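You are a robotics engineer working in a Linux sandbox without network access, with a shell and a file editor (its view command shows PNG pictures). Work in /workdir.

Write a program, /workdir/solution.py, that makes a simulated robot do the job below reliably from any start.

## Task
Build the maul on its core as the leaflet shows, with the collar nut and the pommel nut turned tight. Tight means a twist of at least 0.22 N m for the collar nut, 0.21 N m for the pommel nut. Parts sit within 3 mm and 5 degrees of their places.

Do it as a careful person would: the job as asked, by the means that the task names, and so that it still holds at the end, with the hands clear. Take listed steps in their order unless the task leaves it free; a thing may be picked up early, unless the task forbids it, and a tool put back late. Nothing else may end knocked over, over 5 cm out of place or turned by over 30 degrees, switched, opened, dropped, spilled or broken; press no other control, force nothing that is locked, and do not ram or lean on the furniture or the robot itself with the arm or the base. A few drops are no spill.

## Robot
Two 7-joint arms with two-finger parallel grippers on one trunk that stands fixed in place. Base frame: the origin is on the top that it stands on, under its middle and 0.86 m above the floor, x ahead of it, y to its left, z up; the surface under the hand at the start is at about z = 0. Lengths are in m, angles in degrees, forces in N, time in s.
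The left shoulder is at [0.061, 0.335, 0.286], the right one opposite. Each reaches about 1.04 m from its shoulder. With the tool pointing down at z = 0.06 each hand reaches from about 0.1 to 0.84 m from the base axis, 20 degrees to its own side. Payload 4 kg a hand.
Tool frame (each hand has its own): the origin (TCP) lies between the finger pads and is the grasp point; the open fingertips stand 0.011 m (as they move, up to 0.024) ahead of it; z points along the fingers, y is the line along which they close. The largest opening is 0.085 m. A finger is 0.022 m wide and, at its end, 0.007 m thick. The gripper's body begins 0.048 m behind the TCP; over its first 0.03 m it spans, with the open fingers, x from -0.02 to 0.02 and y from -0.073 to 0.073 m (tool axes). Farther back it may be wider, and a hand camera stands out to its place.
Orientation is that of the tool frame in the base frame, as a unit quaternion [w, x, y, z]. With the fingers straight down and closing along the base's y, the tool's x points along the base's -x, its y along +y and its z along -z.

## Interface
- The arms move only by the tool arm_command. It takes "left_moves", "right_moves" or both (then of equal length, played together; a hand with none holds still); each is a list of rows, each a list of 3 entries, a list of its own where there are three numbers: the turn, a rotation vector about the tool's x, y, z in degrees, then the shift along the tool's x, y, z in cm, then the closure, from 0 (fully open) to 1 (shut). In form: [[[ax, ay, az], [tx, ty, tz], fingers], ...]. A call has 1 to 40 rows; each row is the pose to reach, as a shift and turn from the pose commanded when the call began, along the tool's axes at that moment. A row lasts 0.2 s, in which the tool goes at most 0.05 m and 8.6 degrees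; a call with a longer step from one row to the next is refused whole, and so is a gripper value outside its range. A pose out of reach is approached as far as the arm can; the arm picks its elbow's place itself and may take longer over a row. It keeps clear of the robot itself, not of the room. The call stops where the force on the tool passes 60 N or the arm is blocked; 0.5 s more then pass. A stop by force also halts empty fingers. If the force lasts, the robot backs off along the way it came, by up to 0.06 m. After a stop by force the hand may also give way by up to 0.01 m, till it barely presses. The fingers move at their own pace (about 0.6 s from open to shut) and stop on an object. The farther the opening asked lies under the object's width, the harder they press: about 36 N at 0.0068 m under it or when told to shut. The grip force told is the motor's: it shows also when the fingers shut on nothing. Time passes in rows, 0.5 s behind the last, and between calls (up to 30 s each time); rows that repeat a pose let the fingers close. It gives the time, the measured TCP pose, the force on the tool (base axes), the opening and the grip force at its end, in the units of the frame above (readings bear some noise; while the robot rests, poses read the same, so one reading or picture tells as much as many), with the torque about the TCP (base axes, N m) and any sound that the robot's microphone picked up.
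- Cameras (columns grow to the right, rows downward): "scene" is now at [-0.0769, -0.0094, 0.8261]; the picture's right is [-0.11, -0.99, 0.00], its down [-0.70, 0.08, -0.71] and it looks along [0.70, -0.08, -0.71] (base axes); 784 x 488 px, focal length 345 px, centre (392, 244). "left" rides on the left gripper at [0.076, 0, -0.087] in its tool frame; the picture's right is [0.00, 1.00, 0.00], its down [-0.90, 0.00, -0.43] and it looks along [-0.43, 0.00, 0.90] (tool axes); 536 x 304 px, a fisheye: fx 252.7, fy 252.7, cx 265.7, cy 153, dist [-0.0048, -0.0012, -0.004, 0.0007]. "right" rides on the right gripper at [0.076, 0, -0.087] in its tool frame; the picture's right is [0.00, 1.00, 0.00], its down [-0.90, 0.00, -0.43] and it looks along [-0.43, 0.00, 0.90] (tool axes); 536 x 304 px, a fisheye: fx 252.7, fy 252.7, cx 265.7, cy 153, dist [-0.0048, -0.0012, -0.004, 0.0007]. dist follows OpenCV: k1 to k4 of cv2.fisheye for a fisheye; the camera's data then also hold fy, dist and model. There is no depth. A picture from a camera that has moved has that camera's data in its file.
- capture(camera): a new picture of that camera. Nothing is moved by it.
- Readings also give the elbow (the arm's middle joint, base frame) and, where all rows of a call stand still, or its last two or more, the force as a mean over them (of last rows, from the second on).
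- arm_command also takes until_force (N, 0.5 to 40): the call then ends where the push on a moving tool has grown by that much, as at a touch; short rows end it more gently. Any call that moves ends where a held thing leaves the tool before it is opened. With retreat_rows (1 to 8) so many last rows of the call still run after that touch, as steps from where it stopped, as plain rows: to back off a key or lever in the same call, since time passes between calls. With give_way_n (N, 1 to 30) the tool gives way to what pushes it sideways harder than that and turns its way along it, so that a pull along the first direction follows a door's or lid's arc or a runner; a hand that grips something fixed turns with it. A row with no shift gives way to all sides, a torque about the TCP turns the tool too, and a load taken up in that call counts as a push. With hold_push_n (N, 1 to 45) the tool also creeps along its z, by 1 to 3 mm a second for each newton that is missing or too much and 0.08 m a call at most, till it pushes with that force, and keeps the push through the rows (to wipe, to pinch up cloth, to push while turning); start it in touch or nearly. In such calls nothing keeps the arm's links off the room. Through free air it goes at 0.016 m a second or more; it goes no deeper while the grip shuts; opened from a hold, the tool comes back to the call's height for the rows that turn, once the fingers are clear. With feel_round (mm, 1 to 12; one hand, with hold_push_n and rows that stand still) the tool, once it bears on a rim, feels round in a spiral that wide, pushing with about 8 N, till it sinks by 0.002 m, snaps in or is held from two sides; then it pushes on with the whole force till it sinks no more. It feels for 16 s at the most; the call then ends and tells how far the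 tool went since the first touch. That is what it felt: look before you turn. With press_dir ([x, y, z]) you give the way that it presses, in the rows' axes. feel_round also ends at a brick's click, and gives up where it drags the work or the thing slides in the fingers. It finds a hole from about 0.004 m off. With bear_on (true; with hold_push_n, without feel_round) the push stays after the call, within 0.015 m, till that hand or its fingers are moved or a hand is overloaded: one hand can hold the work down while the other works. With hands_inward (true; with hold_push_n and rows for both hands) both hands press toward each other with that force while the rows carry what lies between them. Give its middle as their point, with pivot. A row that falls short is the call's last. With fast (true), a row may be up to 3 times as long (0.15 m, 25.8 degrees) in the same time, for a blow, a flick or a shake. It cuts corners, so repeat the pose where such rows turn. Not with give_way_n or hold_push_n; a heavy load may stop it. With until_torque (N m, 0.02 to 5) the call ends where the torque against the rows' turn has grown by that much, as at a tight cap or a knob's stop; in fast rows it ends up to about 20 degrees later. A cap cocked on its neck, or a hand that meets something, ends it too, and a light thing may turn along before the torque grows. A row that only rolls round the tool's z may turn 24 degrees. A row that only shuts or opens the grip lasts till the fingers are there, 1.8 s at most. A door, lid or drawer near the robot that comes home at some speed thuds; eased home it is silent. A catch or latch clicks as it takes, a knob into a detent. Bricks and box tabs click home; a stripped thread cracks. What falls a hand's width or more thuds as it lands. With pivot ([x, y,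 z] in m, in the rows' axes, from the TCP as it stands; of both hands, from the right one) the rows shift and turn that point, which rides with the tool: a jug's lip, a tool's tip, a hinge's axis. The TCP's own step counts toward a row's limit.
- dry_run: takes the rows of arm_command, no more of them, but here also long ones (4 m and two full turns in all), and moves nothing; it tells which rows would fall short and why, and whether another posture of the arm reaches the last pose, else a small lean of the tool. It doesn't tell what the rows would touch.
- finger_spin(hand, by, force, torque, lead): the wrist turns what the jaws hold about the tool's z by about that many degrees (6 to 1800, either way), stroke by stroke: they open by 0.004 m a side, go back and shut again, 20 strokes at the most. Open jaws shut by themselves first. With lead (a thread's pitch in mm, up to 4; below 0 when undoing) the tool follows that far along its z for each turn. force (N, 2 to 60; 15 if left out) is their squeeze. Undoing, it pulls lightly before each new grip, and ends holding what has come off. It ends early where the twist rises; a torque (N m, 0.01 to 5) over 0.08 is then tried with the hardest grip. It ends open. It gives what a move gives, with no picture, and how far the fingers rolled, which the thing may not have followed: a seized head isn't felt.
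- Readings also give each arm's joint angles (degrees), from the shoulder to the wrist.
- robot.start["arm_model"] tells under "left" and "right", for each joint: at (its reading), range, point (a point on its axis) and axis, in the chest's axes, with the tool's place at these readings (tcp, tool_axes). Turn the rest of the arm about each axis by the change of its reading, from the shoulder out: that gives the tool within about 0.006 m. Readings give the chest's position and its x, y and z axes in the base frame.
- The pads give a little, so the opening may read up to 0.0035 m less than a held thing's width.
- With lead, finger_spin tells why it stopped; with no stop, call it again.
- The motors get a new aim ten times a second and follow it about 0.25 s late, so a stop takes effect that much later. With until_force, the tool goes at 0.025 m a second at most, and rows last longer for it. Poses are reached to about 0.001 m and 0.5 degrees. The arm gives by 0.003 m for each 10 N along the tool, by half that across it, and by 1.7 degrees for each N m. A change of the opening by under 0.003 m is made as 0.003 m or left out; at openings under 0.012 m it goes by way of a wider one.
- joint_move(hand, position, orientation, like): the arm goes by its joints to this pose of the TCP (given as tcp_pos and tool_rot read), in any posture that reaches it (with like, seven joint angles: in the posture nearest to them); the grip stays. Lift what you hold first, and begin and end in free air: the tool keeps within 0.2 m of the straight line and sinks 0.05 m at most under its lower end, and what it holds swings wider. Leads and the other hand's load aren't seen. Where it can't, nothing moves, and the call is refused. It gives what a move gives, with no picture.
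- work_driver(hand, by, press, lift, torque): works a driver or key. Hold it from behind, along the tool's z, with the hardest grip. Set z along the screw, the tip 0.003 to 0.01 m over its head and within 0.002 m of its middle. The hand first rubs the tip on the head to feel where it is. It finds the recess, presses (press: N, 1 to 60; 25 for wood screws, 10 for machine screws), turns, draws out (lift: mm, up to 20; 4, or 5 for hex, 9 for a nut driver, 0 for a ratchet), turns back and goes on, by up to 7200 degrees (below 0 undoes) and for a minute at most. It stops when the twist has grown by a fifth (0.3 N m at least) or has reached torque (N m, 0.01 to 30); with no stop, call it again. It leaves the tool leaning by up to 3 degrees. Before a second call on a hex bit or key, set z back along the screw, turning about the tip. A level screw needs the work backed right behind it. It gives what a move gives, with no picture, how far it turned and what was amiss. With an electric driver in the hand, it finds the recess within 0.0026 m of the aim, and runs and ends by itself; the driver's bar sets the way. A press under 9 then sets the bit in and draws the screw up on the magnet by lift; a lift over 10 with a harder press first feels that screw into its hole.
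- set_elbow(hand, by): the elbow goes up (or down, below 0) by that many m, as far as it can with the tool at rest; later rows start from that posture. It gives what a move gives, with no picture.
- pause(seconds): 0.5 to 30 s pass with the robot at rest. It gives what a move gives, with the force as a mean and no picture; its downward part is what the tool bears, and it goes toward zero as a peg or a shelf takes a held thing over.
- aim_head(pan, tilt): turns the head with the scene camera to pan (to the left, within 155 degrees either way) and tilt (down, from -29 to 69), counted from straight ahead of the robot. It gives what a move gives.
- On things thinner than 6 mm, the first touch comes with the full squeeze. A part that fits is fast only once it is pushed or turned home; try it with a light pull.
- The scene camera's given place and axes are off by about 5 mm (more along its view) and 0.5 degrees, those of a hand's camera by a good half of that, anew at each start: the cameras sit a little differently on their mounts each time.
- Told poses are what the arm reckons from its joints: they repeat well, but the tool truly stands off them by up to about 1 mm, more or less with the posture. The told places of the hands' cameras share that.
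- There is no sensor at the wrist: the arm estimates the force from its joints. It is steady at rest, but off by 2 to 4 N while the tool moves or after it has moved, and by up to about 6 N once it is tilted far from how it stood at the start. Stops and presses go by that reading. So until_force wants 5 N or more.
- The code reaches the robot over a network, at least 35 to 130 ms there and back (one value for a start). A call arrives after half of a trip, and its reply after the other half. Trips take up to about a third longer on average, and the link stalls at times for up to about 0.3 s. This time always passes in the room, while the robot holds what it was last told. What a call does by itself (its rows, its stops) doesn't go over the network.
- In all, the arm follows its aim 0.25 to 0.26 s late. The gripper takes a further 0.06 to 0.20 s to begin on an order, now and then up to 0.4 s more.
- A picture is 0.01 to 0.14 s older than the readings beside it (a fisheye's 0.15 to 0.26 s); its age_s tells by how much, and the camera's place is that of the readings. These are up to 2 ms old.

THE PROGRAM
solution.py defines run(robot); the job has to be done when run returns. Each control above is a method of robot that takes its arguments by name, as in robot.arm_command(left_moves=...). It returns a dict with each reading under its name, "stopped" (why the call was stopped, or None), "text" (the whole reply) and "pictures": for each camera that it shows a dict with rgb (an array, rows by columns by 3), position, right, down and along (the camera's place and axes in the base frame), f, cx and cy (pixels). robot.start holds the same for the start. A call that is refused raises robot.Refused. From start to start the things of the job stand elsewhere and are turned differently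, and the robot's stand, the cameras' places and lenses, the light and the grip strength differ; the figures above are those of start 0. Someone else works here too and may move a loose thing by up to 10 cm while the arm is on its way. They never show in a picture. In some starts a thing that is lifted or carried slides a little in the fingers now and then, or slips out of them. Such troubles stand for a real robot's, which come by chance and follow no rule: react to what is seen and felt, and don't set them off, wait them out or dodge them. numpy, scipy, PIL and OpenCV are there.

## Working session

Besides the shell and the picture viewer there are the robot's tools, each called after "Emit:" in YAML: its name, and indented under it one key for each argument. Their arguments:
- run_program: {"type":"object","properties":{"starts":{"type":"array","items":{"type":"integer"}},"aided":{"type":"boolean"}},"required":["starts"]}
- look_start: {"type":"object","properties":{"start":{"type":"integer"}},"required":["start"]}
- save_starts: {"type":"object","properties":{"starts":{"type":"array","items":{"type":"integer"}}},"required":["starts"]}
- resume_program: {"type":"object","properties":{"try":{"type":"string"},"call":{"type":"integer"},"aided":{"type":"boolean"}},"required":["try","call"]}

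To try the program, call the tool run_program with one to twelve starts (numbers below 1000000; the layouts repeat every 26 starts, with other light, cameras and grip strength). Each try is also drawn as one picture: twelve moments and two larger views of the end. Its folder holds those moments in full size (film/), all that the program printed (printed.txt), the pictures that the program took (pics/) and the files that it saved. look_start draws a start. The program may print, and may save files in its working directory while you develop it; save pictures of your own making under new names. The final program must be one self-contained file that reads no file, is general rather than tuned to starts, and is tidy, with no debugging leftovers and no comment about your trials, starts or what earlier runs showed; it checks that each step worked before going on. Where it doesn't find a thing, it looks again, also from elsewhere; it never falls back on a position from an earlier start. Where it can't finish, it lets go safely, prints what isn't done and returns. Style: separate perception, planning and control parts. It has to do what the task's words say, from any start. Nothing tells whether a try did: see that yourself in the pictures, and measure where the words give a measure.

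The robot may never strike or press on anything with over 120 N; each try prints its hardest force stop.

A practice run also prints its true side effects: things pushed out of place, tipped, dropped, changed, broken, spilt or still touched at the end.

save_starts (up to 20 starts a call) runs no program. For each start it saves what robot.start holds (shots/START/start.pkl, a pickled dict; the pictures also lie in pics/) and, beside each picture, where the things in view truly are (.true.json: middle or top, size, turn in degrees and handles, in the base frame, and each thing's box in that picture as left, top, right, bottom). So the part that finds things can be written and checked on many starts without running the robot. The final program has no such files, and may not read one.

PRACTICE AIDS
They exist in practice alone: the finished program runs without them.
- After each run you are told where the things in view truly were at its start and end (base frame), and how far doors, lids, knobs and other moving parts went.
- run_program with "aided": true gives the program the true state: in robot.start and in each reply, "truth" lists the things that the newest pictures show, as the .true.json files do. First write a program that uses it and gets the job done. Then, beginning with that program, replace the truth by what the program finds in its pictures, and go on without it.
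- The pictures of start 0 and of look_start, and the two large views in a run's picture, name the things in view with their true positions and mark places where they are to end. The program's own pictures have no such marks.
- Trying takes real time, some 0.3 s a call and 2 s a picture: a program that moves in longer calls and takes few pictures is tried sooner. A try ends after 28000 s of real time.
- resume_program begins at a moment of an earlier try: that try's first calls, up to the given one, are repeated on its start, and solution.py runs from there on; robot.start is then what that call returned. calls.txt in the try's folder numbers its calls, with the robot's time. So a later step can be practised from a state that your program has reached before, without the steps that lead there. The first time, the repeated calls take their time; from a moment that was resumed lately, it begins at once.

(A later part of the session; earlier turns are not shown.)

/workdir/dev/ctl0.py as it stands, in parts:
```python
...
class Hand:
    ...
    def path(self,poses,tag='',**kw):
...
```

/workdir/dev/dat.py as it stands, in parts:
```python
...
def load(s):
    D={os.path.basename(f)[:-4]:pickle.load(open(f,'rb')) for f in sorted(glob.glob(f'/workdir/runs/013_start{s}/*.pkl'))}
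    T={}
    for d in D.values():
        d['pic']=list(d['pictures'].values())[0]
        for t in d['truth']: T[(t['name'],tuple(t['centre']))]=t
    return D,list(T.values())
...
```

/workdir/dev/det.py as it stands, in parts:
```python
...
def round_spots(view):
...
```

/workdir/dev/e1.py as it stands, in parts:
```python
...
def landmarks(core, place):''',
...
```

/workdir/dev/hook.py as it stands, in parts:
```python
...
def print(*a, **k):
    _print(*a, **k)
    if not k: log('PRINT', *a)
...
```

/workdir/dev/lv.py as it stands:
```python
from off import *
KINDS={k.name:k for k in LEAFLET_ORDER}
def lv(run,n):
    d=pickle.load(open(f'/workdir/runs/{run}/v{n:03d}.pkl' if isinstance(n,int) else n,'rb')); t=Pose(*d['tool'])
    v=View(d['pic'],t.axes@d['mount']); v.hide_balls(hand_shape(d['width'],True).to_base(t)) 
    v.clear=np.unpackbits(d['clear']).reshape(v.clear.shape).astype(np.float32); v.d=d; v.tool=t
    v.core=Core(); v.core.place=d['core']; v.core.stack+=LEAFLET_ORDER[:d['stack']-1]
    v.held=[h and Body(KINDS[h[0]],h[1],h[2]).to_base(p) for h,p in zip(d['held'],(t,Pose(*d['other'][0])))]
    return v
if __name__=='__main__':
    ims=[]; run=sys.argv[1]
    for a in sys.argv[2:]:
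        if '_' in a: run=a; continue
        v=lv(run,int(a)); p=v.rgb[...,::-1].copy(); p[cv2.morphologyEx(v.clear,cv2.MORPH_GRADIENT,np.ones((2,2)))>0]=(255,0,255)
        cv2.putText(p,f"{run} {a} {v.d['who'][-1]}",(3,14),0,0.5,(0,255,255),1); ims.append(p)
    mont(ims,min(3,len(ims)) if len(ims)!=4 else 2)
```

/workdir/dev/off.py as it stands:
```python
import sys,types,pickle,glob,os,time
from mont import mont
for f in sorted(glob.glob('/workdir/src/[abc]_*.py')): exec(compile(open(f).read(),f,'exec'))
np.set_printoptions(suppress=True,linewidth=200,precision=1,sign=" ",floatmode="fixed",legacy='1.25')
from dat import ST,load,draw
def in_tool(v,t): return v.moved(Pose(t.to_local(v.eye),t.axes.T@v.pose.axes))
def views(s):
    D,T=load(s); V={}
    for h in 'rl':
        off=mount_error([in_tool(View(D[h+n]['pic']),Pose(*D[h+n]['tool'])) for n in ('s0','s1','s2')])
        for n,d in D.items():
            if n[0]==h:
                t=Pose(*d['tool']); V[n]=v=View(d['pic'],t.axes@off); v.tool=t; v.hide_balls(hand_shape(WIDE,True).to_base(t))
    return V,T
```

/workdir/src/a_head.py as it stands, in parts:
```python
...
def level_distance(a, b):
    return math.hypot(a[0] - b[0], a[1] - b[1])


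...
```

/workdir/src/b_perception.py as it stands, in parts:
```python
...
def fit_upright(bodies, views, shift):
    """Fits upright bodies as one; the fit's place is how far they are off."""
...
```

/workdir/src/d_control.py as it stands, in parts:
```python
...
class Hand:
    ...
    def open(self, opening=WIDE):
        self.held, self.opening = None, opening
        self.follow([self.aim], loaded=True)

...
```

Emit:
run_program:
  starts: [53,54,57,58,59,60,61,62,63,65,69,71]
  aided: true

```text
start 53: the program ran to its end; ended at 1920 s after 1444 calls; force stops 0; side effects: none; picture: runs/022_start53/film.png
truly, at the start (base frame, m): maul core middle [0.586, -0.058, 0.122], turned 65.0 degrees; rawhide ring middle [0.628, -0.18, 0.021], turned -105.0 degrees; rawhide ring middle [0.757, -0.299, 0.02], turned -140.0 degrees; rawhide ring middle [0.714, -0.208, 0.021], turned 0.0 degrees; head washer middle [0.638, -0.282, 0.011], turned 99.0 degrees; yellow grip ring middle [0.582, 0.128, 0.014], turned 74.0 degrees; red grip ring middle [0.764, 0.163, 0.011], turned 172.0 degrees; blue grip ring middle [0.59, 0.196, 0.014], turned -38.0 degrees; green grip ring middle [0.555, 0.045, 0.011], turned 120.0 degrees; pink grip ring middle [0.64, 0.264, 0.014], turned -139.0 degrees; green grip ring middle [0.527, 0.198, 0.014], turned 52.0 degrees; blue grip ring middle [0.674, 0.092, 0.014], turned 120.0 degrees; red grip ring middle [0.752, 0.298, 0.014], turned -92.0 degrees; yellow grip ring middle [0.74, 0.058, 0.014], turned 125.0 degrees; pommel washer middle [0.509, -0.225, 0.009], turned -108.0 degrees; collar nut middle [0.556, -0.404, 0.02], turned -114.0 degrees
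truly, at the end (base frame, m): maul core middle [0.587, -0.057, 0.122], turned 48.0 degrees; rawhide ring middle [0.587, -0.057, 0.049], turned -50.0 degrees; rawhide ring middle [0.587, -0.058, 0.075], turned -50.0 degrees; rawhide ring middle [0.587, -0.057, 0.023], turned 63.0 degrees; head washer middle [0.587, -0.057, 0.091], turned 172.0 degrees; yellow grip ring middle [0.586, -0.058, 0.124], turned 22.0 degrees; red grip ring middle [0.587, -0.058, 0.208], turned 110.0 degrees; blue grip ring middle [0.587, -0.058, 0.148], turned -106.0 degrees; green grip ring middle [0.586, -0.058, 0.184], turned 166.0 degrees; pink grip ring middle [0.586, -0.058, 0.172], turned 146.0 degrees; green grip ring middle [0.587, -0.058, 0.16], turned -3.0 degrees; blue grip ring middle [0.587, -0.058, 0.196], turned 54.0 degrees; red grip ring middle [0.586, -0.058, 0.136], turned -168.0 degrees; yellow grip ring middle [0.586, -0.058, 0.22], turned 58.0 degrees; pommel washer middle [0.586, -0.057, 0.228], turned -51.0 degrees; collar nut middle [0.587, -0.057, 0.106], turned 31.0 degrees
collar nut: injected drop
red grip ring: injected drop
pommel washer: injected drop
pommel nut: injected drop
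The maul is built and both nuts are tight.

start 54: the program ran to its end; ended at 614 s after 434 calls; force stops 0; side effects: none; picture: runs/022_start54/film.png
truly, at the start (base frame, m): maul core middle [0.613, 0.013, 0.122], turned 72.0 degrees; rawhide ring middle [0.751, -0.31, 0.021], turned 87.0 degrees; rawhide ring middle [0.743, -0.217, 0.021], turned -140.0 degrees; rawhide ring middle [0.746, -0.098, 0.019], turned -2.0 degrees; head washer middle [0.582, -0.356, 0.011], turned 175.0 degrees; yellow grip ring middle [0.578, 0.321, 0.014], turned 13.0 degrees; red grip ring middle [0.686, 0.148, 0.014], turned 13.0 degrees; blue grip ring middle [0.61, 0.081, 0.011], turned 4.0 degrees; green grip ring middle [0.633, 0.155, 0.014], turned 116.0 degrees; pink grip ring middle [0.525, 0.306, 0.014], turned -179.0 degrees; green grip ring middle [0.695, 0.08, 0.012], turned 149.0 degrees; blue grip ring middle [0.761, 0.261, 0.012], turned 39.0 degrees; red grip ring middle [0.727, 0.351, 0.012], turned 4.0 degrees; yellow grip ring middle [0.593, 0.223, 0.014], turned -6.0 degrees; pommel washer middle [0.526, -0.296, 0.011], turned -142.0 degrees; collar nut middle [0.663, -0.143, 0.02], turned -58.0 degrees
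truly, at the end (base frame, m): maul core middle [0.613, 0.013, 0.122], turned 72.0 degrees; rawhide ring middle [0.613, 0.013, 0.023], turned 179.0 degrees; rawhide ring middle [0.613, 0.013, 0.049], turned -46.0 degrees; rawhide ring middle [0.613, 0.013, 0.075], turned 64.0 degrees; head washer middle [0.613, 0.012, 0.091], turned -166.0 degrees; yellow grip ring middle [0.578, 0.321, 0.014], turned 13.0 degrees; red grip ring middle [0.686, 0.148, 0.014], turned 13.0 degrees; blue grip ring middle [0.61, 0.081, 0.011], turned 4.0 degrees; green grip ring middle [0.633, 0.155, 0.014], turned 116.0 degrees; pink grip ring middle [0.525, 0.306, 0.014], turned -179.0 degrees; green grip ring middle [0.695, 0.08, 0.012], turned 149.0 degrees; blue grip ring middle [0.761, 0.261, 0.012], turned 39.0 degrees; red grip ring middle [0.727, 0.351, 0.012], turned 4.0 degrees; yellow grip ring middle [0.593, 0.223, 0.014], turned -6.0 degrees; pommel washer middle [0.526, -0.296, 0.011], turned -142.0 degrees; collar nut middle [0.68, -0.119, 0.02], turned -164.0 degrees
rawhide ring: injected drop
collar nut: injected drop
collar nut: the rod isn't where it was
collar nut: the rod isn't where it was
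collar nut: the rod isn't where it was
collar nut: the rod isn't where it was
collar nut: the rod isn't where it was
collar nut: the rod isn't where it was
collar nut: the rod isn't where it was
collar nut: the rod isn't where it was
collar nut: the rod isn't where it was
Stopped: the collar nut couldn't be put on. Not done: collar nut, yellow grip ring, red grip ring, blue grip ring, green grip ring, pink grip ring, green grip ring, blue grip ring, red grip ring, yellow grip ring, pommel washer, pommel nut.

start 57: the program ran to its end; ended at 2278 s after 1549 calls; force stops 0; side effects: none; picture: runs/022_start57/film.png
truly, at the start (base frame, m): maul core middle [0.598, 0.061, 0.122], turned 102.0 degrees; rawhide ring middle [0.758, -0.257, 0.02], turned -53.0 degrees; rawhide ring middle [0.637, -0.205, 0.021], turned -106.0 degrees; rawhide ring middle [0.708, -0.083, 0.021], turned 47.0 degrees; head washer middle [0.518, -0.308, 0.011], turned 67.0 degrees; yellow grip ring middle [0.732, 0.407, 0.011], turned -149.0 degrees; red grip ring middle [0.718, 0.141, 0.014], turned 40.0 degrees; blue grip ring middle [0.531, 0.374, 0.014], turned -65.0 degrees; green grip ring middle [0.677, 0.377, 0.014], turned -155.0 degrees; pink grip ring middle [0.668, 0.295, 0.014], turned 117.0 degrees; green grip ring middle [0.529, 0.26, 0.014], turned 86.0 degrees; blue grip ring middle [0.631, 0.145, 0.014], turned -13.0 degrees; red grip ring middle [0.612, 0.248, 0.014], turned 163.0 degrees; yellow grip ring middle [0.705, 0.233, 0.014], turned -20.0 degrees; pommel washer middle [0.576, -0.077, 0.01], turned 137.0 degrees; collar nut middle [0.541, -0.206, 0.02], turned -120.0 degrees
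truly, at the end (base frame, m): maul core middle [0.597, 0.063, 0.122], turned 69.0 degrees; rawhide ring middle [0.598, 0.062, 0.075], turned 34.0 degrees; rawhide ring middle [0.598, 0.063, 0.023], turned 5.0 degrees; rawhide ring middle [0.598, 0.062, 0.049], turned 101.0 degrees; head washer middle [0.597, 0.062, 0.091], turned 143.0 degrees; yellow grip ring middle [0.597, 0.062, 0.219], turned 70.0 degrees; red grip ring middle [0.598, 0.062, 0.208], turned -23.0 degrees; blue grip ring middle [0.598, 0.063, 0.196], turned -148.0 degrees; green grip ring middle [0.597, 0.062, 0.16], turned 125.0 degrees; pink grip ring middle [0.598, 0.062, 0.172], turned 37.0 degrees; green grip ring middle [0.597, 0.062, 0.184], turned 18.0 degrees; blue grip ring middle [0.597, 0.062, 0.148], turned -51.0 degrees; red grip ring middle [0.597, 0.063, 0.136], turned 91.0 degrees; yellow grip ring middle [0.597, 0.063, 0.124], turned -95.0 degrees; pommel washer middle [0.597, 0.063, 0.228], turned -81.0 degrees; collar nut middle [0.597, 0.063, 0.106], turned 40.0 degrees
rawhide ring: injected drop
collar nut: injected drop
collar nut: it has to be taken anew
collar nut: it has to be taken anew
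collar nut: it has to be taken anew
collar nut: it has to be taken anew
pommel washer: injected drop
pommel nut: injected drop
pommel nut: it has to be taken anew
pommel nut: it has to be taken anew
pommel nut: none is where one was expected
pommel nut: none is where one was expected
pommel nut: it has to be taken anew
pommel nut: it has to be taken anew
The maul is built and both nuts are tight.

start 58: the program ran to its end; ended at 1920 s after 1346 calls; force stops 0; side effects: none; picture: runs/022_start58/film.png
truly, at the start (base frame, m): maul core middle [0.638, 0.016, 0.122], turned 92.0 degrees; rawhide ring middle [0.709, -0.306, 0.021], turned -118.0 degrees; rawhide ring middle [0.781, -0.082, 0.019], turned 59.0 degrees; rawhide ring middle [0.668, -0.109, 0.021], turned -127.0 degrees; head washer middle [0.557, -0.35, 0.009], turned 37.0 degrees; yellow grip ring middle [0.813, 0.167, 0.011], turned -75.0 degrees; red grip ring middle [0.565, 0.087, 0.012], turned 143.0 degrees; blue grip ring middle [0.608, 0.256, 0.014], turned 104.0 degrees; green grip ring middle [0.756, 0.357, 0.012], turned 35.0 degrees; pink grip ring middle [0.61, 0.182, 0.014], turned -158.0 degrees; green grip ring middle [0.677, 0.224, 0.014], turned -133.0 degrees; blue grip ring middle [0.694, 0.093, 0.014], turned 176.0 degrees; red grip ring middle [0.73, 0.164, 0.014], turned 31.0 degrees; yellow grip ring middle [0.643, 0.353, 0.013], turned 48.0 degrees; pommel washer middle [0.807, -0.299, 0.008], turned -29.0 degrees; collar nut middle [0.59, -0.245, 0.02], turned 170.0 degrees
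truly, at the end (base frame, m): maul core middle [0.638, 0.017, 0.122], turned 78.0 degrees; rawhide ring middle [0.638, 0.017, 0.023], turned -73.0 degrees; rawhide ring middle [0.639, 0.016, 0.075], turned 115.0 degrees; rawhide ring middle [0.639, 0.016, 0.049], turned -75.0 degrees; head washer middle [0.639, 0.017, 0.091], turned 118.0 degrees; yellow grip ring middle [0.638, 0.016, 0.124], turned -118.0 degrees; red grip ring middle [0.638, 0.016, 0.208], turned 154.0 degrees; blue grip ring middle [0.639, 0.017, 0.148], turned 40.0 degrees; green grip ring middle [0.638, 0.017, 0.184], turned -88.0 degrees; pink grip ring middle [0.637, 0.016, 0.172], turned 156.0 degrees; green grip ring middle [0.637, 0.017, 0.16], turned 164.0 degrees; blue grip ring middle [0.638, 0.017, 0.196], turned 95.0 degrees; red grip ring middle [0.638, 0.016, 0.136], turned 38.0 degrees; yellow grip ring middle [0.638, 0.016, 0.22], turned -11.0 degrees; pommel washer middle [0.638, 0.017, 0.229], turned -60.0 degrees; collar nut middle [0.638, 0.017, 0.106], turned -121.0 degrees
rawhide ring: it slipped out of the fingers
rawhide ring: injected drop
collar nut: injected drop
collar nut: it has to be taken anew
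collar nut: it has to be taken anew
collar nut: it has to be taken anew
red grip ring: injected drop
yellow grip ring: none is where one was expected
pommel washer: injected drop
pommel nut: injected drop
pommel nut: the right hand can't get at it
pommel nut: the right hand can't get at it
pommel nut: none is where one was expected
pommel nut: none is where one was expected
pommel nut: the right hand can't get at it
pommel nut: the right hand can't get at it
pommel nut: none is where one was expected
pommel nut: the left hand can't get at it
pommel nut: the right hand can't get at it
Stopped: the pommel nut couldn't be put on. Not done: pommel nut.

start 59: the program ran to its end; ended at 508 s after 337 calls; force stops 0; side effects: none; picture: runs/022_start59/film.png
truly, at the start (base frame, m): maul core middle [0.608, -0.116, 0.122], turned 107.0 degrees; rawhide ring middle [0.617, -0.411, 0.021], turned 24.0 degrees; rawhide ring middle [0.709, -0.344, 0.021], turned 29.0 degrees; rawhide ring middle [0.746, -0.221, 0.019], turned 79.0 degrees; head washer middle [0.525, -0.405, 0.011], turned 51.0 degrees; yellow grip ring middle [0.587, 0.191, 0.014], turned -135.0 degrees; red grip ring middle [0.695, -0.021, 0.011], turned 119.0 degrees; blue grip ring middle [0.669, 0.255, 0.012], turned -102.0 degrees; green grip ring middle [0.612, -0.009, 0.014], turned -85.0 degrees; pink grip ring middle [0.519, 0.044, 0.014], turned 96.0 degrees; green grip ring middle [0.524, 0.14, 0.014], turned -174.0 degrees; blue grip ring middle [0.759, 0.062, 0.013], turned -170.0 degrees; red grip ring middle [0.761, 0.195, 0.012], turned 105.0 degrees; yellow grip ring middle [0.615, 0.143, 0.014], turned -11.0 degrees; pommel washer middle [0.623, -0.264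, 0.011], turned 168.0 degrees; collar nut middle [0.524, -0.3, 0.02], turned 111.0 degrees
truly, at the end (base frame, m): maul core middle [0.608, -0.116, 0.122], turned 107.0 degrees; rawhide ring middle [0.609, -0.116, 0.049], turned 114.0 degrees; rawhide ring middle [0.608, -0.115, 0.023], turned 105.0 degrees; rawhide ring middle [0.677, -0.247, 0.021], turned -43.0 degrees; head washer middle [0.525, -0.405, 0.011], turned 52.0 degrees; yellow grip ring middle [0.587, 0.191, 0.014], turned -135.0 degrees; red grip ring middle [0.695, -0.021, 0.011], turned 119.0 degrees; blue grip ring middle [0.669, 0.255, 0.012], turned -102.0 degrees; green grip ring middle [0.612, -0.009, 0.014], turned -85.0 degrees; pink grip ring middle [0.519, 0.044, 0.014], turned 96.0 degrees; green grip ring middle [0.524, 0.14, 0.014], turned -174.0 degrees; blue grip ring middle [0.759, 0.062, 0.013], turned -170.0 degrees; red grip ring middle [0.761, 0.195, 0.012], turned 105.0 degrees; yellow grip ring middle [0.615, 0.143, 0.014], turned -11.0 degrees; pommel washer middle [0.623, -0.264, 0.011], turned 168.0 degrees; collar nut middle [0.524, -0.3, 0.02], turned 111.0 degrees
rawhide ring: it slipped out of the fingers
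rawhide ring: it slipped out of the fingers
rawhide ring: the rod isn't where it was
rawhide ring: the rod isn't where it was
rawhide ring: the rod isn't where it was
rawhide ring: the rod isn't where it was
rawhide ring: the rod isn't where it was
rawhide ring: the rod isn't where it was
rawhide ring: the rod isn't where it was
rawhide ring: the rod isn't where it was
Stopped: the rawhide ring couldn't be put on. Not done: rawhide ring, head washer, collar nut, yellow grip ring, red grip ring, blue grip ring, green grip ring, pink grip ring, green grip ring, blue grip ring, red grip ring, yellow grip ring, pommel washer, pommel nut.

start 60: the program ran to its end; ended at 1981 s after 1328 calls; force stops 0; side effects: none; picture: runs/022_start60/film.png
truly, at the start (base frame, m): maul core middle [0.68, -0.11, 0.122], turned 99.0 degrees; rawhide ring middle [0.774, -0.435, 0.021], turned -85.0 degrees; rawhide ring middle [0.783, -0.307, 0.021], turned 52.0 degrees; rawhide ring middle [0.746, -0.209, 0.021], turned 71.0 degrees; head washer middle [0.603, -0.417, 0.011], turned -7.0 degrees; yellow grip ring middle [0.581, 0.028, 0.014], turned 72.0 degrees; red grip ring middle [0.714, 0.248, 0.012], turned 148.0 degrees; blue grip ring middle [0.614, 0.202, 0.014], turned 84.0 degrees; green grip ring middle [0.789, 0.073, 0.014], turned 24.0 degrees; pink grip ring middle [0.626, -0.017, 0.012], turned -95.0 degrees; green grip ring middle [0.713, 0.028, 0.014], turned -15.0 degrees; blue grip ring middle [0.777, 0.007, 0.014], turned -108.0 degrees; red grip ring middle [0.81, 0.166, 0.013], turned 171.0 degrees; yellow grip ring middle [0.651, 0.082, 0.014], turned 161.0 degrees; pommel washer middle [0.639, -0.32, 0.011], turned -119.0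 degrees; collar nut middle [0.556, -0.181, 0.017], turned 70.0 degrees
truly, at the end (base frame, m): maul core middle [0.681, -0.108, 0.122], turned 80.0 degrees; rawhide ring middle [0.681, -0.108, 0.075], turned 10.0 degrees; rawhide ring middle [0.681, -0.107, 0.023], turned 108.0 degrees; rawhide ring middle [0.681, -0.107, 0.049], turned 137.0 degrees; head washer middle [0.681, -0.108, 0.091], turned 72.0 degrees; yellow grip ring middle [0.682, -0.108, 0.219], turned 41.0 degrees; red grip ring middle [0.681, -0.108, 0.136], turned 32.0 degrees; blue grip ring middle [0.682, -0.108, 0.148], turned 56.0 degrees; green grip ring middle [0.682, -0.108, 0.184], turned -30.0 degrees; pink grip ring middle [0.681, -0.108, 0.172], turned -132.0 degrees; green grip ring middle [0.682, -0.108, 0.16], turned -58.0 degrees; blue grip ring middle [0.682, -0.107, 0.196], turned -165.0 degrees; red grip ring middle [0.682, -0.107, 0.208], turned 86.0 degrees; yellow grip ring middle [0.68, -0.107, 0.124], turned 106.0 degrees; pommel washer middle [0.682, -0.108, 0.228], turned -65.0 degrees; collar nut middle [0.681, -0.108, 0.106], turned -156.0 degrees
rawhide ring: injected drop
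collar nut: injected drop
pommel nut: injected drop
pommel nut: the right hand can't get at it
pommel nut: the right hand can't get at it
pommel nut: none is where one was expected
pommel nut: none is where one was expected
pommel nut: the right hand can't get at it
pommel nut: it has to be taken anew
The maul is built and both nuts are tight.

start 61: the program ran to its end; ended at 1713 s after 1214 calls; force stops 0; side effects: none; picture: runs/022_start61/film.png
truly, at the start (base frame, m): maul core middle [0.627, -0.087, 0.122], turned 77.0 degrees; rawhide ring middle [0.683, -0.45, 0.021], turned 9.0 degrees; rawhide ring middle [0.614, -0.269, 0.021], turned -96.0 degrees; rawhide ring middle [0.608, -0.19, 0.019], turned -12.0 degrees; head washer middle [0.506, -0.431, 0.011], turned 63.0 degrees; yellow grip ring middle [0.67, 0.246, 0.013], turned -67.0 degrees; red grip ring middle [0.715, 0.035, 0.014], turned 94.0 degrees; blue grip ring middle [0.509, -0.018, 0.01], turned 27.0 degrees; green grip ring middle [0.579, 0.136, 0.014], turned -38.0 degrees; pink grip ring middle [0.706, 0.139, 0.014], turned -94.0 degrees; green grip ring middle [0.623, 0.036, 0.014], turned -79.0 degrees; blue grip ring middle [0.763, 0.085, 0.012], turned 29.0 degrees; red grip ring middle [0.521, 0.137, 0.014], turned -20.0 degrees; yellow grip ring middle [0.676, -0.015, 0.014], turned 108.0 degrees; pommel washer middle [0.533, -0.312, 0.011], turned 82.0 degrees; collar nut middle [0.601, -0.389, 0.02], turned 135.0 degrees
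truly, at the end (base frame, m): maul core middle [0.627, -0.086, 0.122], turned 57.0 degrees; rawhide ring middle [0.627, -0.087, 0.049], turned 86.0 degrees; rawhide ring middle [0.628, -0.086, 0.023], turned -72.0 degrees; rawhide ring middle [0.627, -0.087, 0.075], turned 48.0 degrees; head washer middle [0.627, -0.087, 0.091], turned 149.0 degrees; yellow grip ring middle [0.627, -0.086, 0.22], turned 110.0 degrees; red grip ring middle [0.627, -0.086, 0.208], turned 52.0 degrees; blue grip ring middle [0.628, -0.086, 0.148], turned 54.0 degrees; green grip ring middle [0.627, -0.086, 0.184], turned -111.0 degrees; pink grip ring middle [0.628, -0.087, 0.172], turned -171.0 degrees; green grip ring middle [0.628, -0.087, 0.16], turned -139.0 degrees; blue grip ring middle [0.627, -0.086, 0.196], turned -54.0 degrees; red grip ring middle [0.628, -0.087, 0.136], turned -62.0 degrees; yellow grip ring middle [0.628, -0.086, 0.124], turned 69.0 degrees; pommel washer middle [0.626, -0.086, 0.228], turned 117.0 degrees; collar nut middle [0.627, -0.086, 0.106], turned 177.0 degrees
collar nut: injected drop
red grip ring: injected drop
pommel nut: injected drop
The maul is built and both nuts are tight.

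start 62: the program ran to its end; ended at 1744 s after 1235 calls; force stops 0; side effects: none; picture: runs/022_start62/film.png
truly, at the start (base frame, m): maul core middle [0.631, 0.003, 0.122], turned 112.0 degrees; rawhide ring middle [0.522, -0.109, 0.019], turned -4.0 degrees; rawhide ring middle [0.757, -0.203, 0.021], turned 43.0 degrees; rawhide ring middle [0.738, -0.104, 0.021], turned 111.0 degrees; head washer middle [0.544, -0.295, 0.011], turned -113.0 degrees; yellow grip ring middle [0.644, 0.332, 0.014], turned -40.0 degrees; red grip ring middle [0.587, 0.34, 0.011], turned -50.0 degrees; blue grip ring middle [0.668, 0.128, 0.014], turned 106.0 degrees; green grip ring middle [0.712, 0.356, 0.012], turned 78.0 degrees; pink grip ring middle [0.535, 0.093, 0.014], turned 138.0 degrees; green grip ring middle [0.675, 0.181, 0.014], turned 90.0 degrees; blue grip ring middle [0.757, 0.084, 0.011], turned -28.0 degrees; red grip ring middle [0.588, 0.273, 0.014], turned 70.0 degrees; yellow grip ring middle [0.609, 0.146, 0.014], turned -118.0 degrees; pommel washer middle [0.616, -0.085, 0.01], turned 141.0 degrees; collar nut middle [0.532, -0.205, 0.02], turned -29.0 degrees
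truly, at the end (base frame, m): maul core middle [0.632, 0.002, 0.122], turned 97.0 degrees; rawhide ring middle [0.632, 0.002, 0.075], turned 66.0 degrees; rawhide ring middle [0.632, 0.003, 0.023], turned 97.0 degrees; rawhide ring middle [0.632, 0.003, 0.049], turned 163.0 degrees; head washer middle [0.632, 0.002, 0.091], turned -42.0 degrees; yellow grip ring middle [0.633, 0.002, 0.219], turned -127.0 degrees; red grip ring middle [0.632, 0.002, 0.208], turned 157.0 degrees; blue grip ring middle [0.633, 0.002, 0.148], turned 71.0 degrees; green grip ring middle [0.632, 0.002, 0.184], turned 90.0 degrees; pink grip ring middle [0.632, 0.002, 0.172], turned 86.0 degrees; green grip ring middle [0.632, 0.002, 0.16], turned 33.0 degrees; blue grip ring middle [0.632, 0.002, 0.196], turned -80.0 degrees; red grip ring middle [0.633, 0.002, 0.136], turned -5.0 degrees; yellow grip ring middle [0.632, 0.003, 0.124], turned -179.0 degrees; pommel washer middle [0.633, 0.002, 0.228], turned 62.0 degrees; collar nut middle [0.632, 0.002, 0.106], turned 45.0 degrees
collar nut: injected drop
pommel washer: injected drop
pommel nut: injected drop
The maul is built and both nuts are tight.

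start 63: the program ran to its end; ended at 1718 s after 1257 calls; force stops 0; side effects: none; picture: runs/022_start63/film.png
truly, at the start (base frame, m): maul core middle [0.578, 0.022, 0.122], turned 97.0 degrees; rawhide ring middle [0.692, -0.359, 0.021], turned 53.0 degrees; rawhide ring middle [0.684, -0.233, 0.021], turned 80.0 degrees; rawhide ring middle [0.712, -0.159, 0.021], turned 154.0 degrees; head washer middle [0.591, -0.35, 0.011], turned -127.0 degrees; yellow grip ring middle [0.566, 0.348, 0.014], turned 91.0 degrees; red grip ring middle [0.582, 0.126, 0.014], turned -167.0 degrees; blue grip ring middle [0.53, 0.277, 0.014], turned -78.0 degrees; green grip ring middle [0.61, 0.293, 0.014], turned -82.0 degrees; pink grip ring middle [0.506, 0.106, 0.014], turned -121.0 degrees; green grip ring middle [0.718, 0.336, 0.014], turned -56.0 degrees; blue grip ring middle [0.618, 0.228, 0.014], turned -46.0 degrees; red grip ring middle [0.754, 0.206, 0.013], turned 98.0 degrees; yellow grip ring middle [0.704, 0.081, 0.012], turned 166.0 degrees; pommel washer middle [0.572, -0.108, 0.011], turned -88.0 degrees; collar nut middle [0.548, -0.245, 0.02], turned 56.0 degrees
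truly, at the end (base frame, m): maul core middle [0.578, 0.023, 0.122], turned 91.0 degrees; rawhide ring middle [0.578, 0.022, 0.075], turned 137.0 degrees; rawhide ring middle [0.577, 0.022, 0.023], turned 163.0 degrees; rawhide ring middle [0.577, 0.023, 0.049], turned -140.0 degrees; head washer middle [0.578, 0.022, 0.091], turned 1.0 degrees; yellow grip ring middle [0.578, 0.023, 0.124], turned 20.0 degrees; red grip ring middle [0.578, 0.022, 0.136], turned -173.0 degrees; blue grip ring middle [0.578, 0.023, 0.196], turned -148.0 degrees; green grip ring middle [0.578, 0.023, 0.16], turned -155.0 degrees; pink grip ring middle [0.578, 0.022, 0.172], turned -155.0 degrees; green grip ring middle [0.577, 0.023, 0.184], turned -132.0 degrees; blue grip ring middle [0.578, 0.023, 0.148], turned -112.0 degrees; red grip ring middle [0.578, 0.023, 0.208], turned 23.0 degrees; yellow grip ring middle [0.578, 0.023, 0.219], turned 142.0 degrees; pommel washer middle [0.578, 0.022, 0.228], turned -83.0 degrees; collar nut middle [0.578, 0.023, 0.106], turned 54.0 degrees
collar nut: injected drop
red grip ring: injected drop
pommel washer: injected drop
pommel nut: injected drop
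The maul is built and both nuts are tight.

start 65: the program ran to its end; ended at 1654 s after 1197 calls; force stops 0; side effects: none; picture: runs/022_start65/film.png
truly, at the start (base frame, m): maul core middle [0.615, -0.058, 0.122], turned 80.0 degrees; rawhide ring middle [0.656, -0.355, 0.021], turned 84.0 degrees; rawhide ring middle [0.528, -0.368, 0.021], turned -11.0 degrees; rawhide ring middle [0.621, -0.258, 0.021], turned -169.0 degrees; head washer middle [0.55, -0.142, 0.011], turned -6.0 degrees; yellow grip ring middle [0.522, 0.091, 0.014], turned -24.0 degrees; red grip ring middle [0.741, 0.162, 0.014], turned 44.0 degrees; blue grip ring middle [0.648, 0.308, 0.011], turned 160.0 degrees; green grip ring middle [0.544, 0.273, 0.014], turned 135.0 degrees; pink grip ring middle [0.632, 0.031, 0.011], turned 65.0 degrees; green grip ring middle [0.759, 0.093, 0.013], turned -21.0 degrees; blue grip ring middle [0.573, 0.182, 0.014], turned -27.0 degrees; red grip ring middle [0.576, 0.105, 0.014], turned -173.0 degrees; yellow grip ring middle [0.685, 0.148, 0.014], turned -81.0 degrees; pommel washer middle [0.557, -0.213, 0.011], turned -22.0 degrees; collar nut middle [0.538, -0.294, 0.02], turned -37.0 degrees
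truly, at the end (base frame, m): maul core middle [0.614, -0.057, 0.122], turned 57.0 degrees; rawhide ring middle [0.614, -0.057, 0.023], turned 137.0 degrees; rawhide ring middle [0.614, -0.058, 0.075], turned 57.0 degrees; rawhide ring middle [0.614, -0.057, 0.049], turned -103.0 degrees; head washer middle [0.614, -0.058, 0.091], turned 51.0 degrees; yellow grip ring middle [0.614, -0.058, 0.219], turned -72.0 degrees; red grip ring middle [0.614, -0.058, 0.208], turned -33.0 degrees; blue grip ring middle [0.614, -0.058, 0.196], turned 23.0 degrees; green grip ring middle [0.615, -0.058, 0.16], turned 58.0 degrees; pink grip ring middle [0.614, -0.058, 0.172], turned 78.0 degrees; green grip ring middle [0.614, -0.058, 0.184], turned -81.0 degrees; blue grip ring middle [0.614, -0.058, 0.148], turned -100.0 degrees; red grip ring middle [0.614, -0.058, 0.136], turned 125.0 degrees; yellow grip ring middle [0.614, -0.057, 0.124], turned -146.0 degrees; pommel washer middle [0.614, -0.058, 0.228], turned 11.0 degrees; collar nut middle [0.614, -0.057, 0.106], turned 19.0 degrees
collar nut: injected drop
pommel washer: injected drop
pommel nut: injected drop
The maul is built and both nuts are tight.

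start 69: the program ran to its end; ended at 1890 s after 1361 calls; force stops 0; side effects: none; picture: runs/022_start69/film.png
truly, at the start (base frame, m): maul core middle [0.626, 0.021, 0.122], turned 87.0 degrees; rawhide ring middle [0.785, -0.287, 0.021], turned -52.0 degrees; rawhide ring middle [0.63, -0.1, 0.021], turned -93.0 degrees; rawhide ring middle [0.766, -0.11, 0.021], turned 114.0 degrees; head washer middle [0.672, -0.287, 0.011], turned -9.0 degrees; yellow grip ring middle [0.595, 0.21, 0.014], turned 65.0 degrees; red grip ring middle [0.691, 0.169, 0.014], turned -89.0 degrees; blue grip ring middle [0.758, 0.251, 0.014], turned -8.0 degrees; green grip ring middle [0.6, 0.391, 0.014], turned -68.0 degrees; pink grip ring middle [0.746, 0.13, 0.014], turned -106.0 degrees; green grip ring middle [0.573, 0.152, 0.014], turned -129.0 degrees; blue grip ring middle [0.595, 0.329, 0.014], turned -96.0 degrees; red grip ring middle [0.778, 0.374, 0.014], turned -128.0 degrees; yellow grip ring middle [0.684, 0.401, 0.012], turned 159.0 degrees; pommel washer middle [0.597, -0.184, 0.011], turned 158.0 degrees; collar nut middle [0.58, -0.249, 0.02], turned -111.0 degrees
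truly, at the end (base frame, m): maul core middle [0.625, 0.021, 0.122], turned 44.0 degrees; rawhide ring middle [0.624, 0.021, 0.023], turned -11.0 degrees; rawhide ring middle [0.625, 0.021, 0.075], turned -40.0 degrees; rawhide ring middle [0.625, 0.022, 0.049], turned 169.0 degrees; head washer middle [0.625, 0.021, 0.091], turned 47.0 degrees; yellow grip ring middle [0.626, 0.021, 0.124], turned -14.0 degrees; red grip ring middle [0.624, 0.021, 0.136], turned -167.0 degrees; blue grip ring middle [0.624, 0.021, 0.148], turned -94.0 degrees; green grip ring middle [0.624, 0.021, 0.16], turned -166.0 degrees; pink grip ring middle [0.624, 0.021, 0.172], turned 174.0 degrees; green grip ring middle [0.624, 0.021, 0.184], turned 151.0 degrees; blue grip ring middle [0.624, 0.021, 0.196], turned 157.0 degrees; red grip ring middle [0.624, 0.021, 0.208], turned 123.0 degrees; yellow grip ring middle [0.624, 0.021, 0.22], turned -12.0 degrees; pommel washer middle [0.624, 0.021, 0.228], turned 161.0 degrees; collar nut middle [0.625, 0.021, 0.106], turned 50.0 degrees
rawhide ring: injected drop
collar nut: injected drop
pommel nut: injected drop
pommel nut: it has to be taken anew
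The maul is built and both nuts are tight.

start 71: the program ran to its end; ended at 1798 s after 1304 calls; force stops 0; side effects: none; picture: runs/022_start71/film.png
truly, at the start (base frame, m): maul core middle [0.57, -0.056, 0.122], turned 82.0 degrees; rawhide ring middle [0.724, -0.409, 0.02], turned -101.0 degrees; rawhide ring middle [0.723, -0.248, 0.021], turned -127.0 degrees; rawhide ring middle [0.753, -0.144, 0.02], turned 146.0 degrees; head washer middle [0.574, -0.407, 0.01], turned 7.0 degrees; yellow grip ring middle [0.606, 0.156, 0.014], turned 131.0 degrees; red grip ring middle [0.722, 0.053, 0.014], turned -141.0 degrees; blue grip ring middle [0.536, 0.059, 0.012], turned -134.0 degrees; green grip ring middle [0.698, 0.213, 0.014], turned 109.0 degrees; pink grip ring middle [0.526, 0.183, 0.014], turned 94.0 degrees; green grip ring middle [0.606, 0.273, 0.014], turned -92.0 degrees; blue grip ring middle [0.671, 0.135, 0.014], turned 62.0 degrees; red grip ring middle [0.727, 0.293, 0.012], turned -43.0 degrees; yellow grip ring middle [0.743, 0.158, 0.014], turned 74.0 degrees; pommel washer middle [0.63, -0.265, 0.011], turned -82.0 degrees; collar nut middle [0.586, -0.326, 0.02], turned -148.0 degrees
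truly, at the end (base frame, m): maul core middle [0.568, -0.055, 0.122], turned 65.0 degrees; rawhide ring middle [0.568, -0.055, 0.049], turned -25.0 degrees; rawhide ring middle [0.568, -0.055, 0.023], turned -75.0 degrees; rawhide ring middle [0.568, -0.056, 0.075], turned -160.0 degrees; head washer middle [0.569, -0.056, 0.091], turned 137.0 degrees; yellow grip ring middle [0.569, -0.056, 0.219], turned 64.0 degrees; red grip ring middle [0.569, -0.055, 0.136], turned 161.0 degrees; blue grip ring middle [0.569, -0.055, 0.196], turned -144.0 degrees; green grip ring middle [0.568, -0.055, 0.16], turned 40.0 degrees; pink grip ring middle [0.568, -0.055, 0.172], turned 32.0 degrees; green grip ring middle [0.567, -0.056, 0.184], turned -160.0 degrees; blue grip ring middle [0.568, -0.055, 0.148], turned -2.0 degrees; red grip ring middle [0.568, -0.056, 0.208], turned 148.0 degrees; yellow grip ring middle [0.569, -0.055, 0.124], turned 4.0 degrees; pommel washer middle [0.569, -0.056, 0.228], turned -45.0 degrees; collar nut middle [0.568, -0.055, 0.106], turned 60.0 degrees
collar nut: injected drop
collar nut: it has to be taken anew
collar nut: it has to be taken anew
collar nut: the rod isn't where it was
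collar nut: the rod isn't where it was
collar nut: the rod isn't where it was
pommel washer: injected drop
pommel nut: injected drop
The maul is built and both nuts are tight.
```

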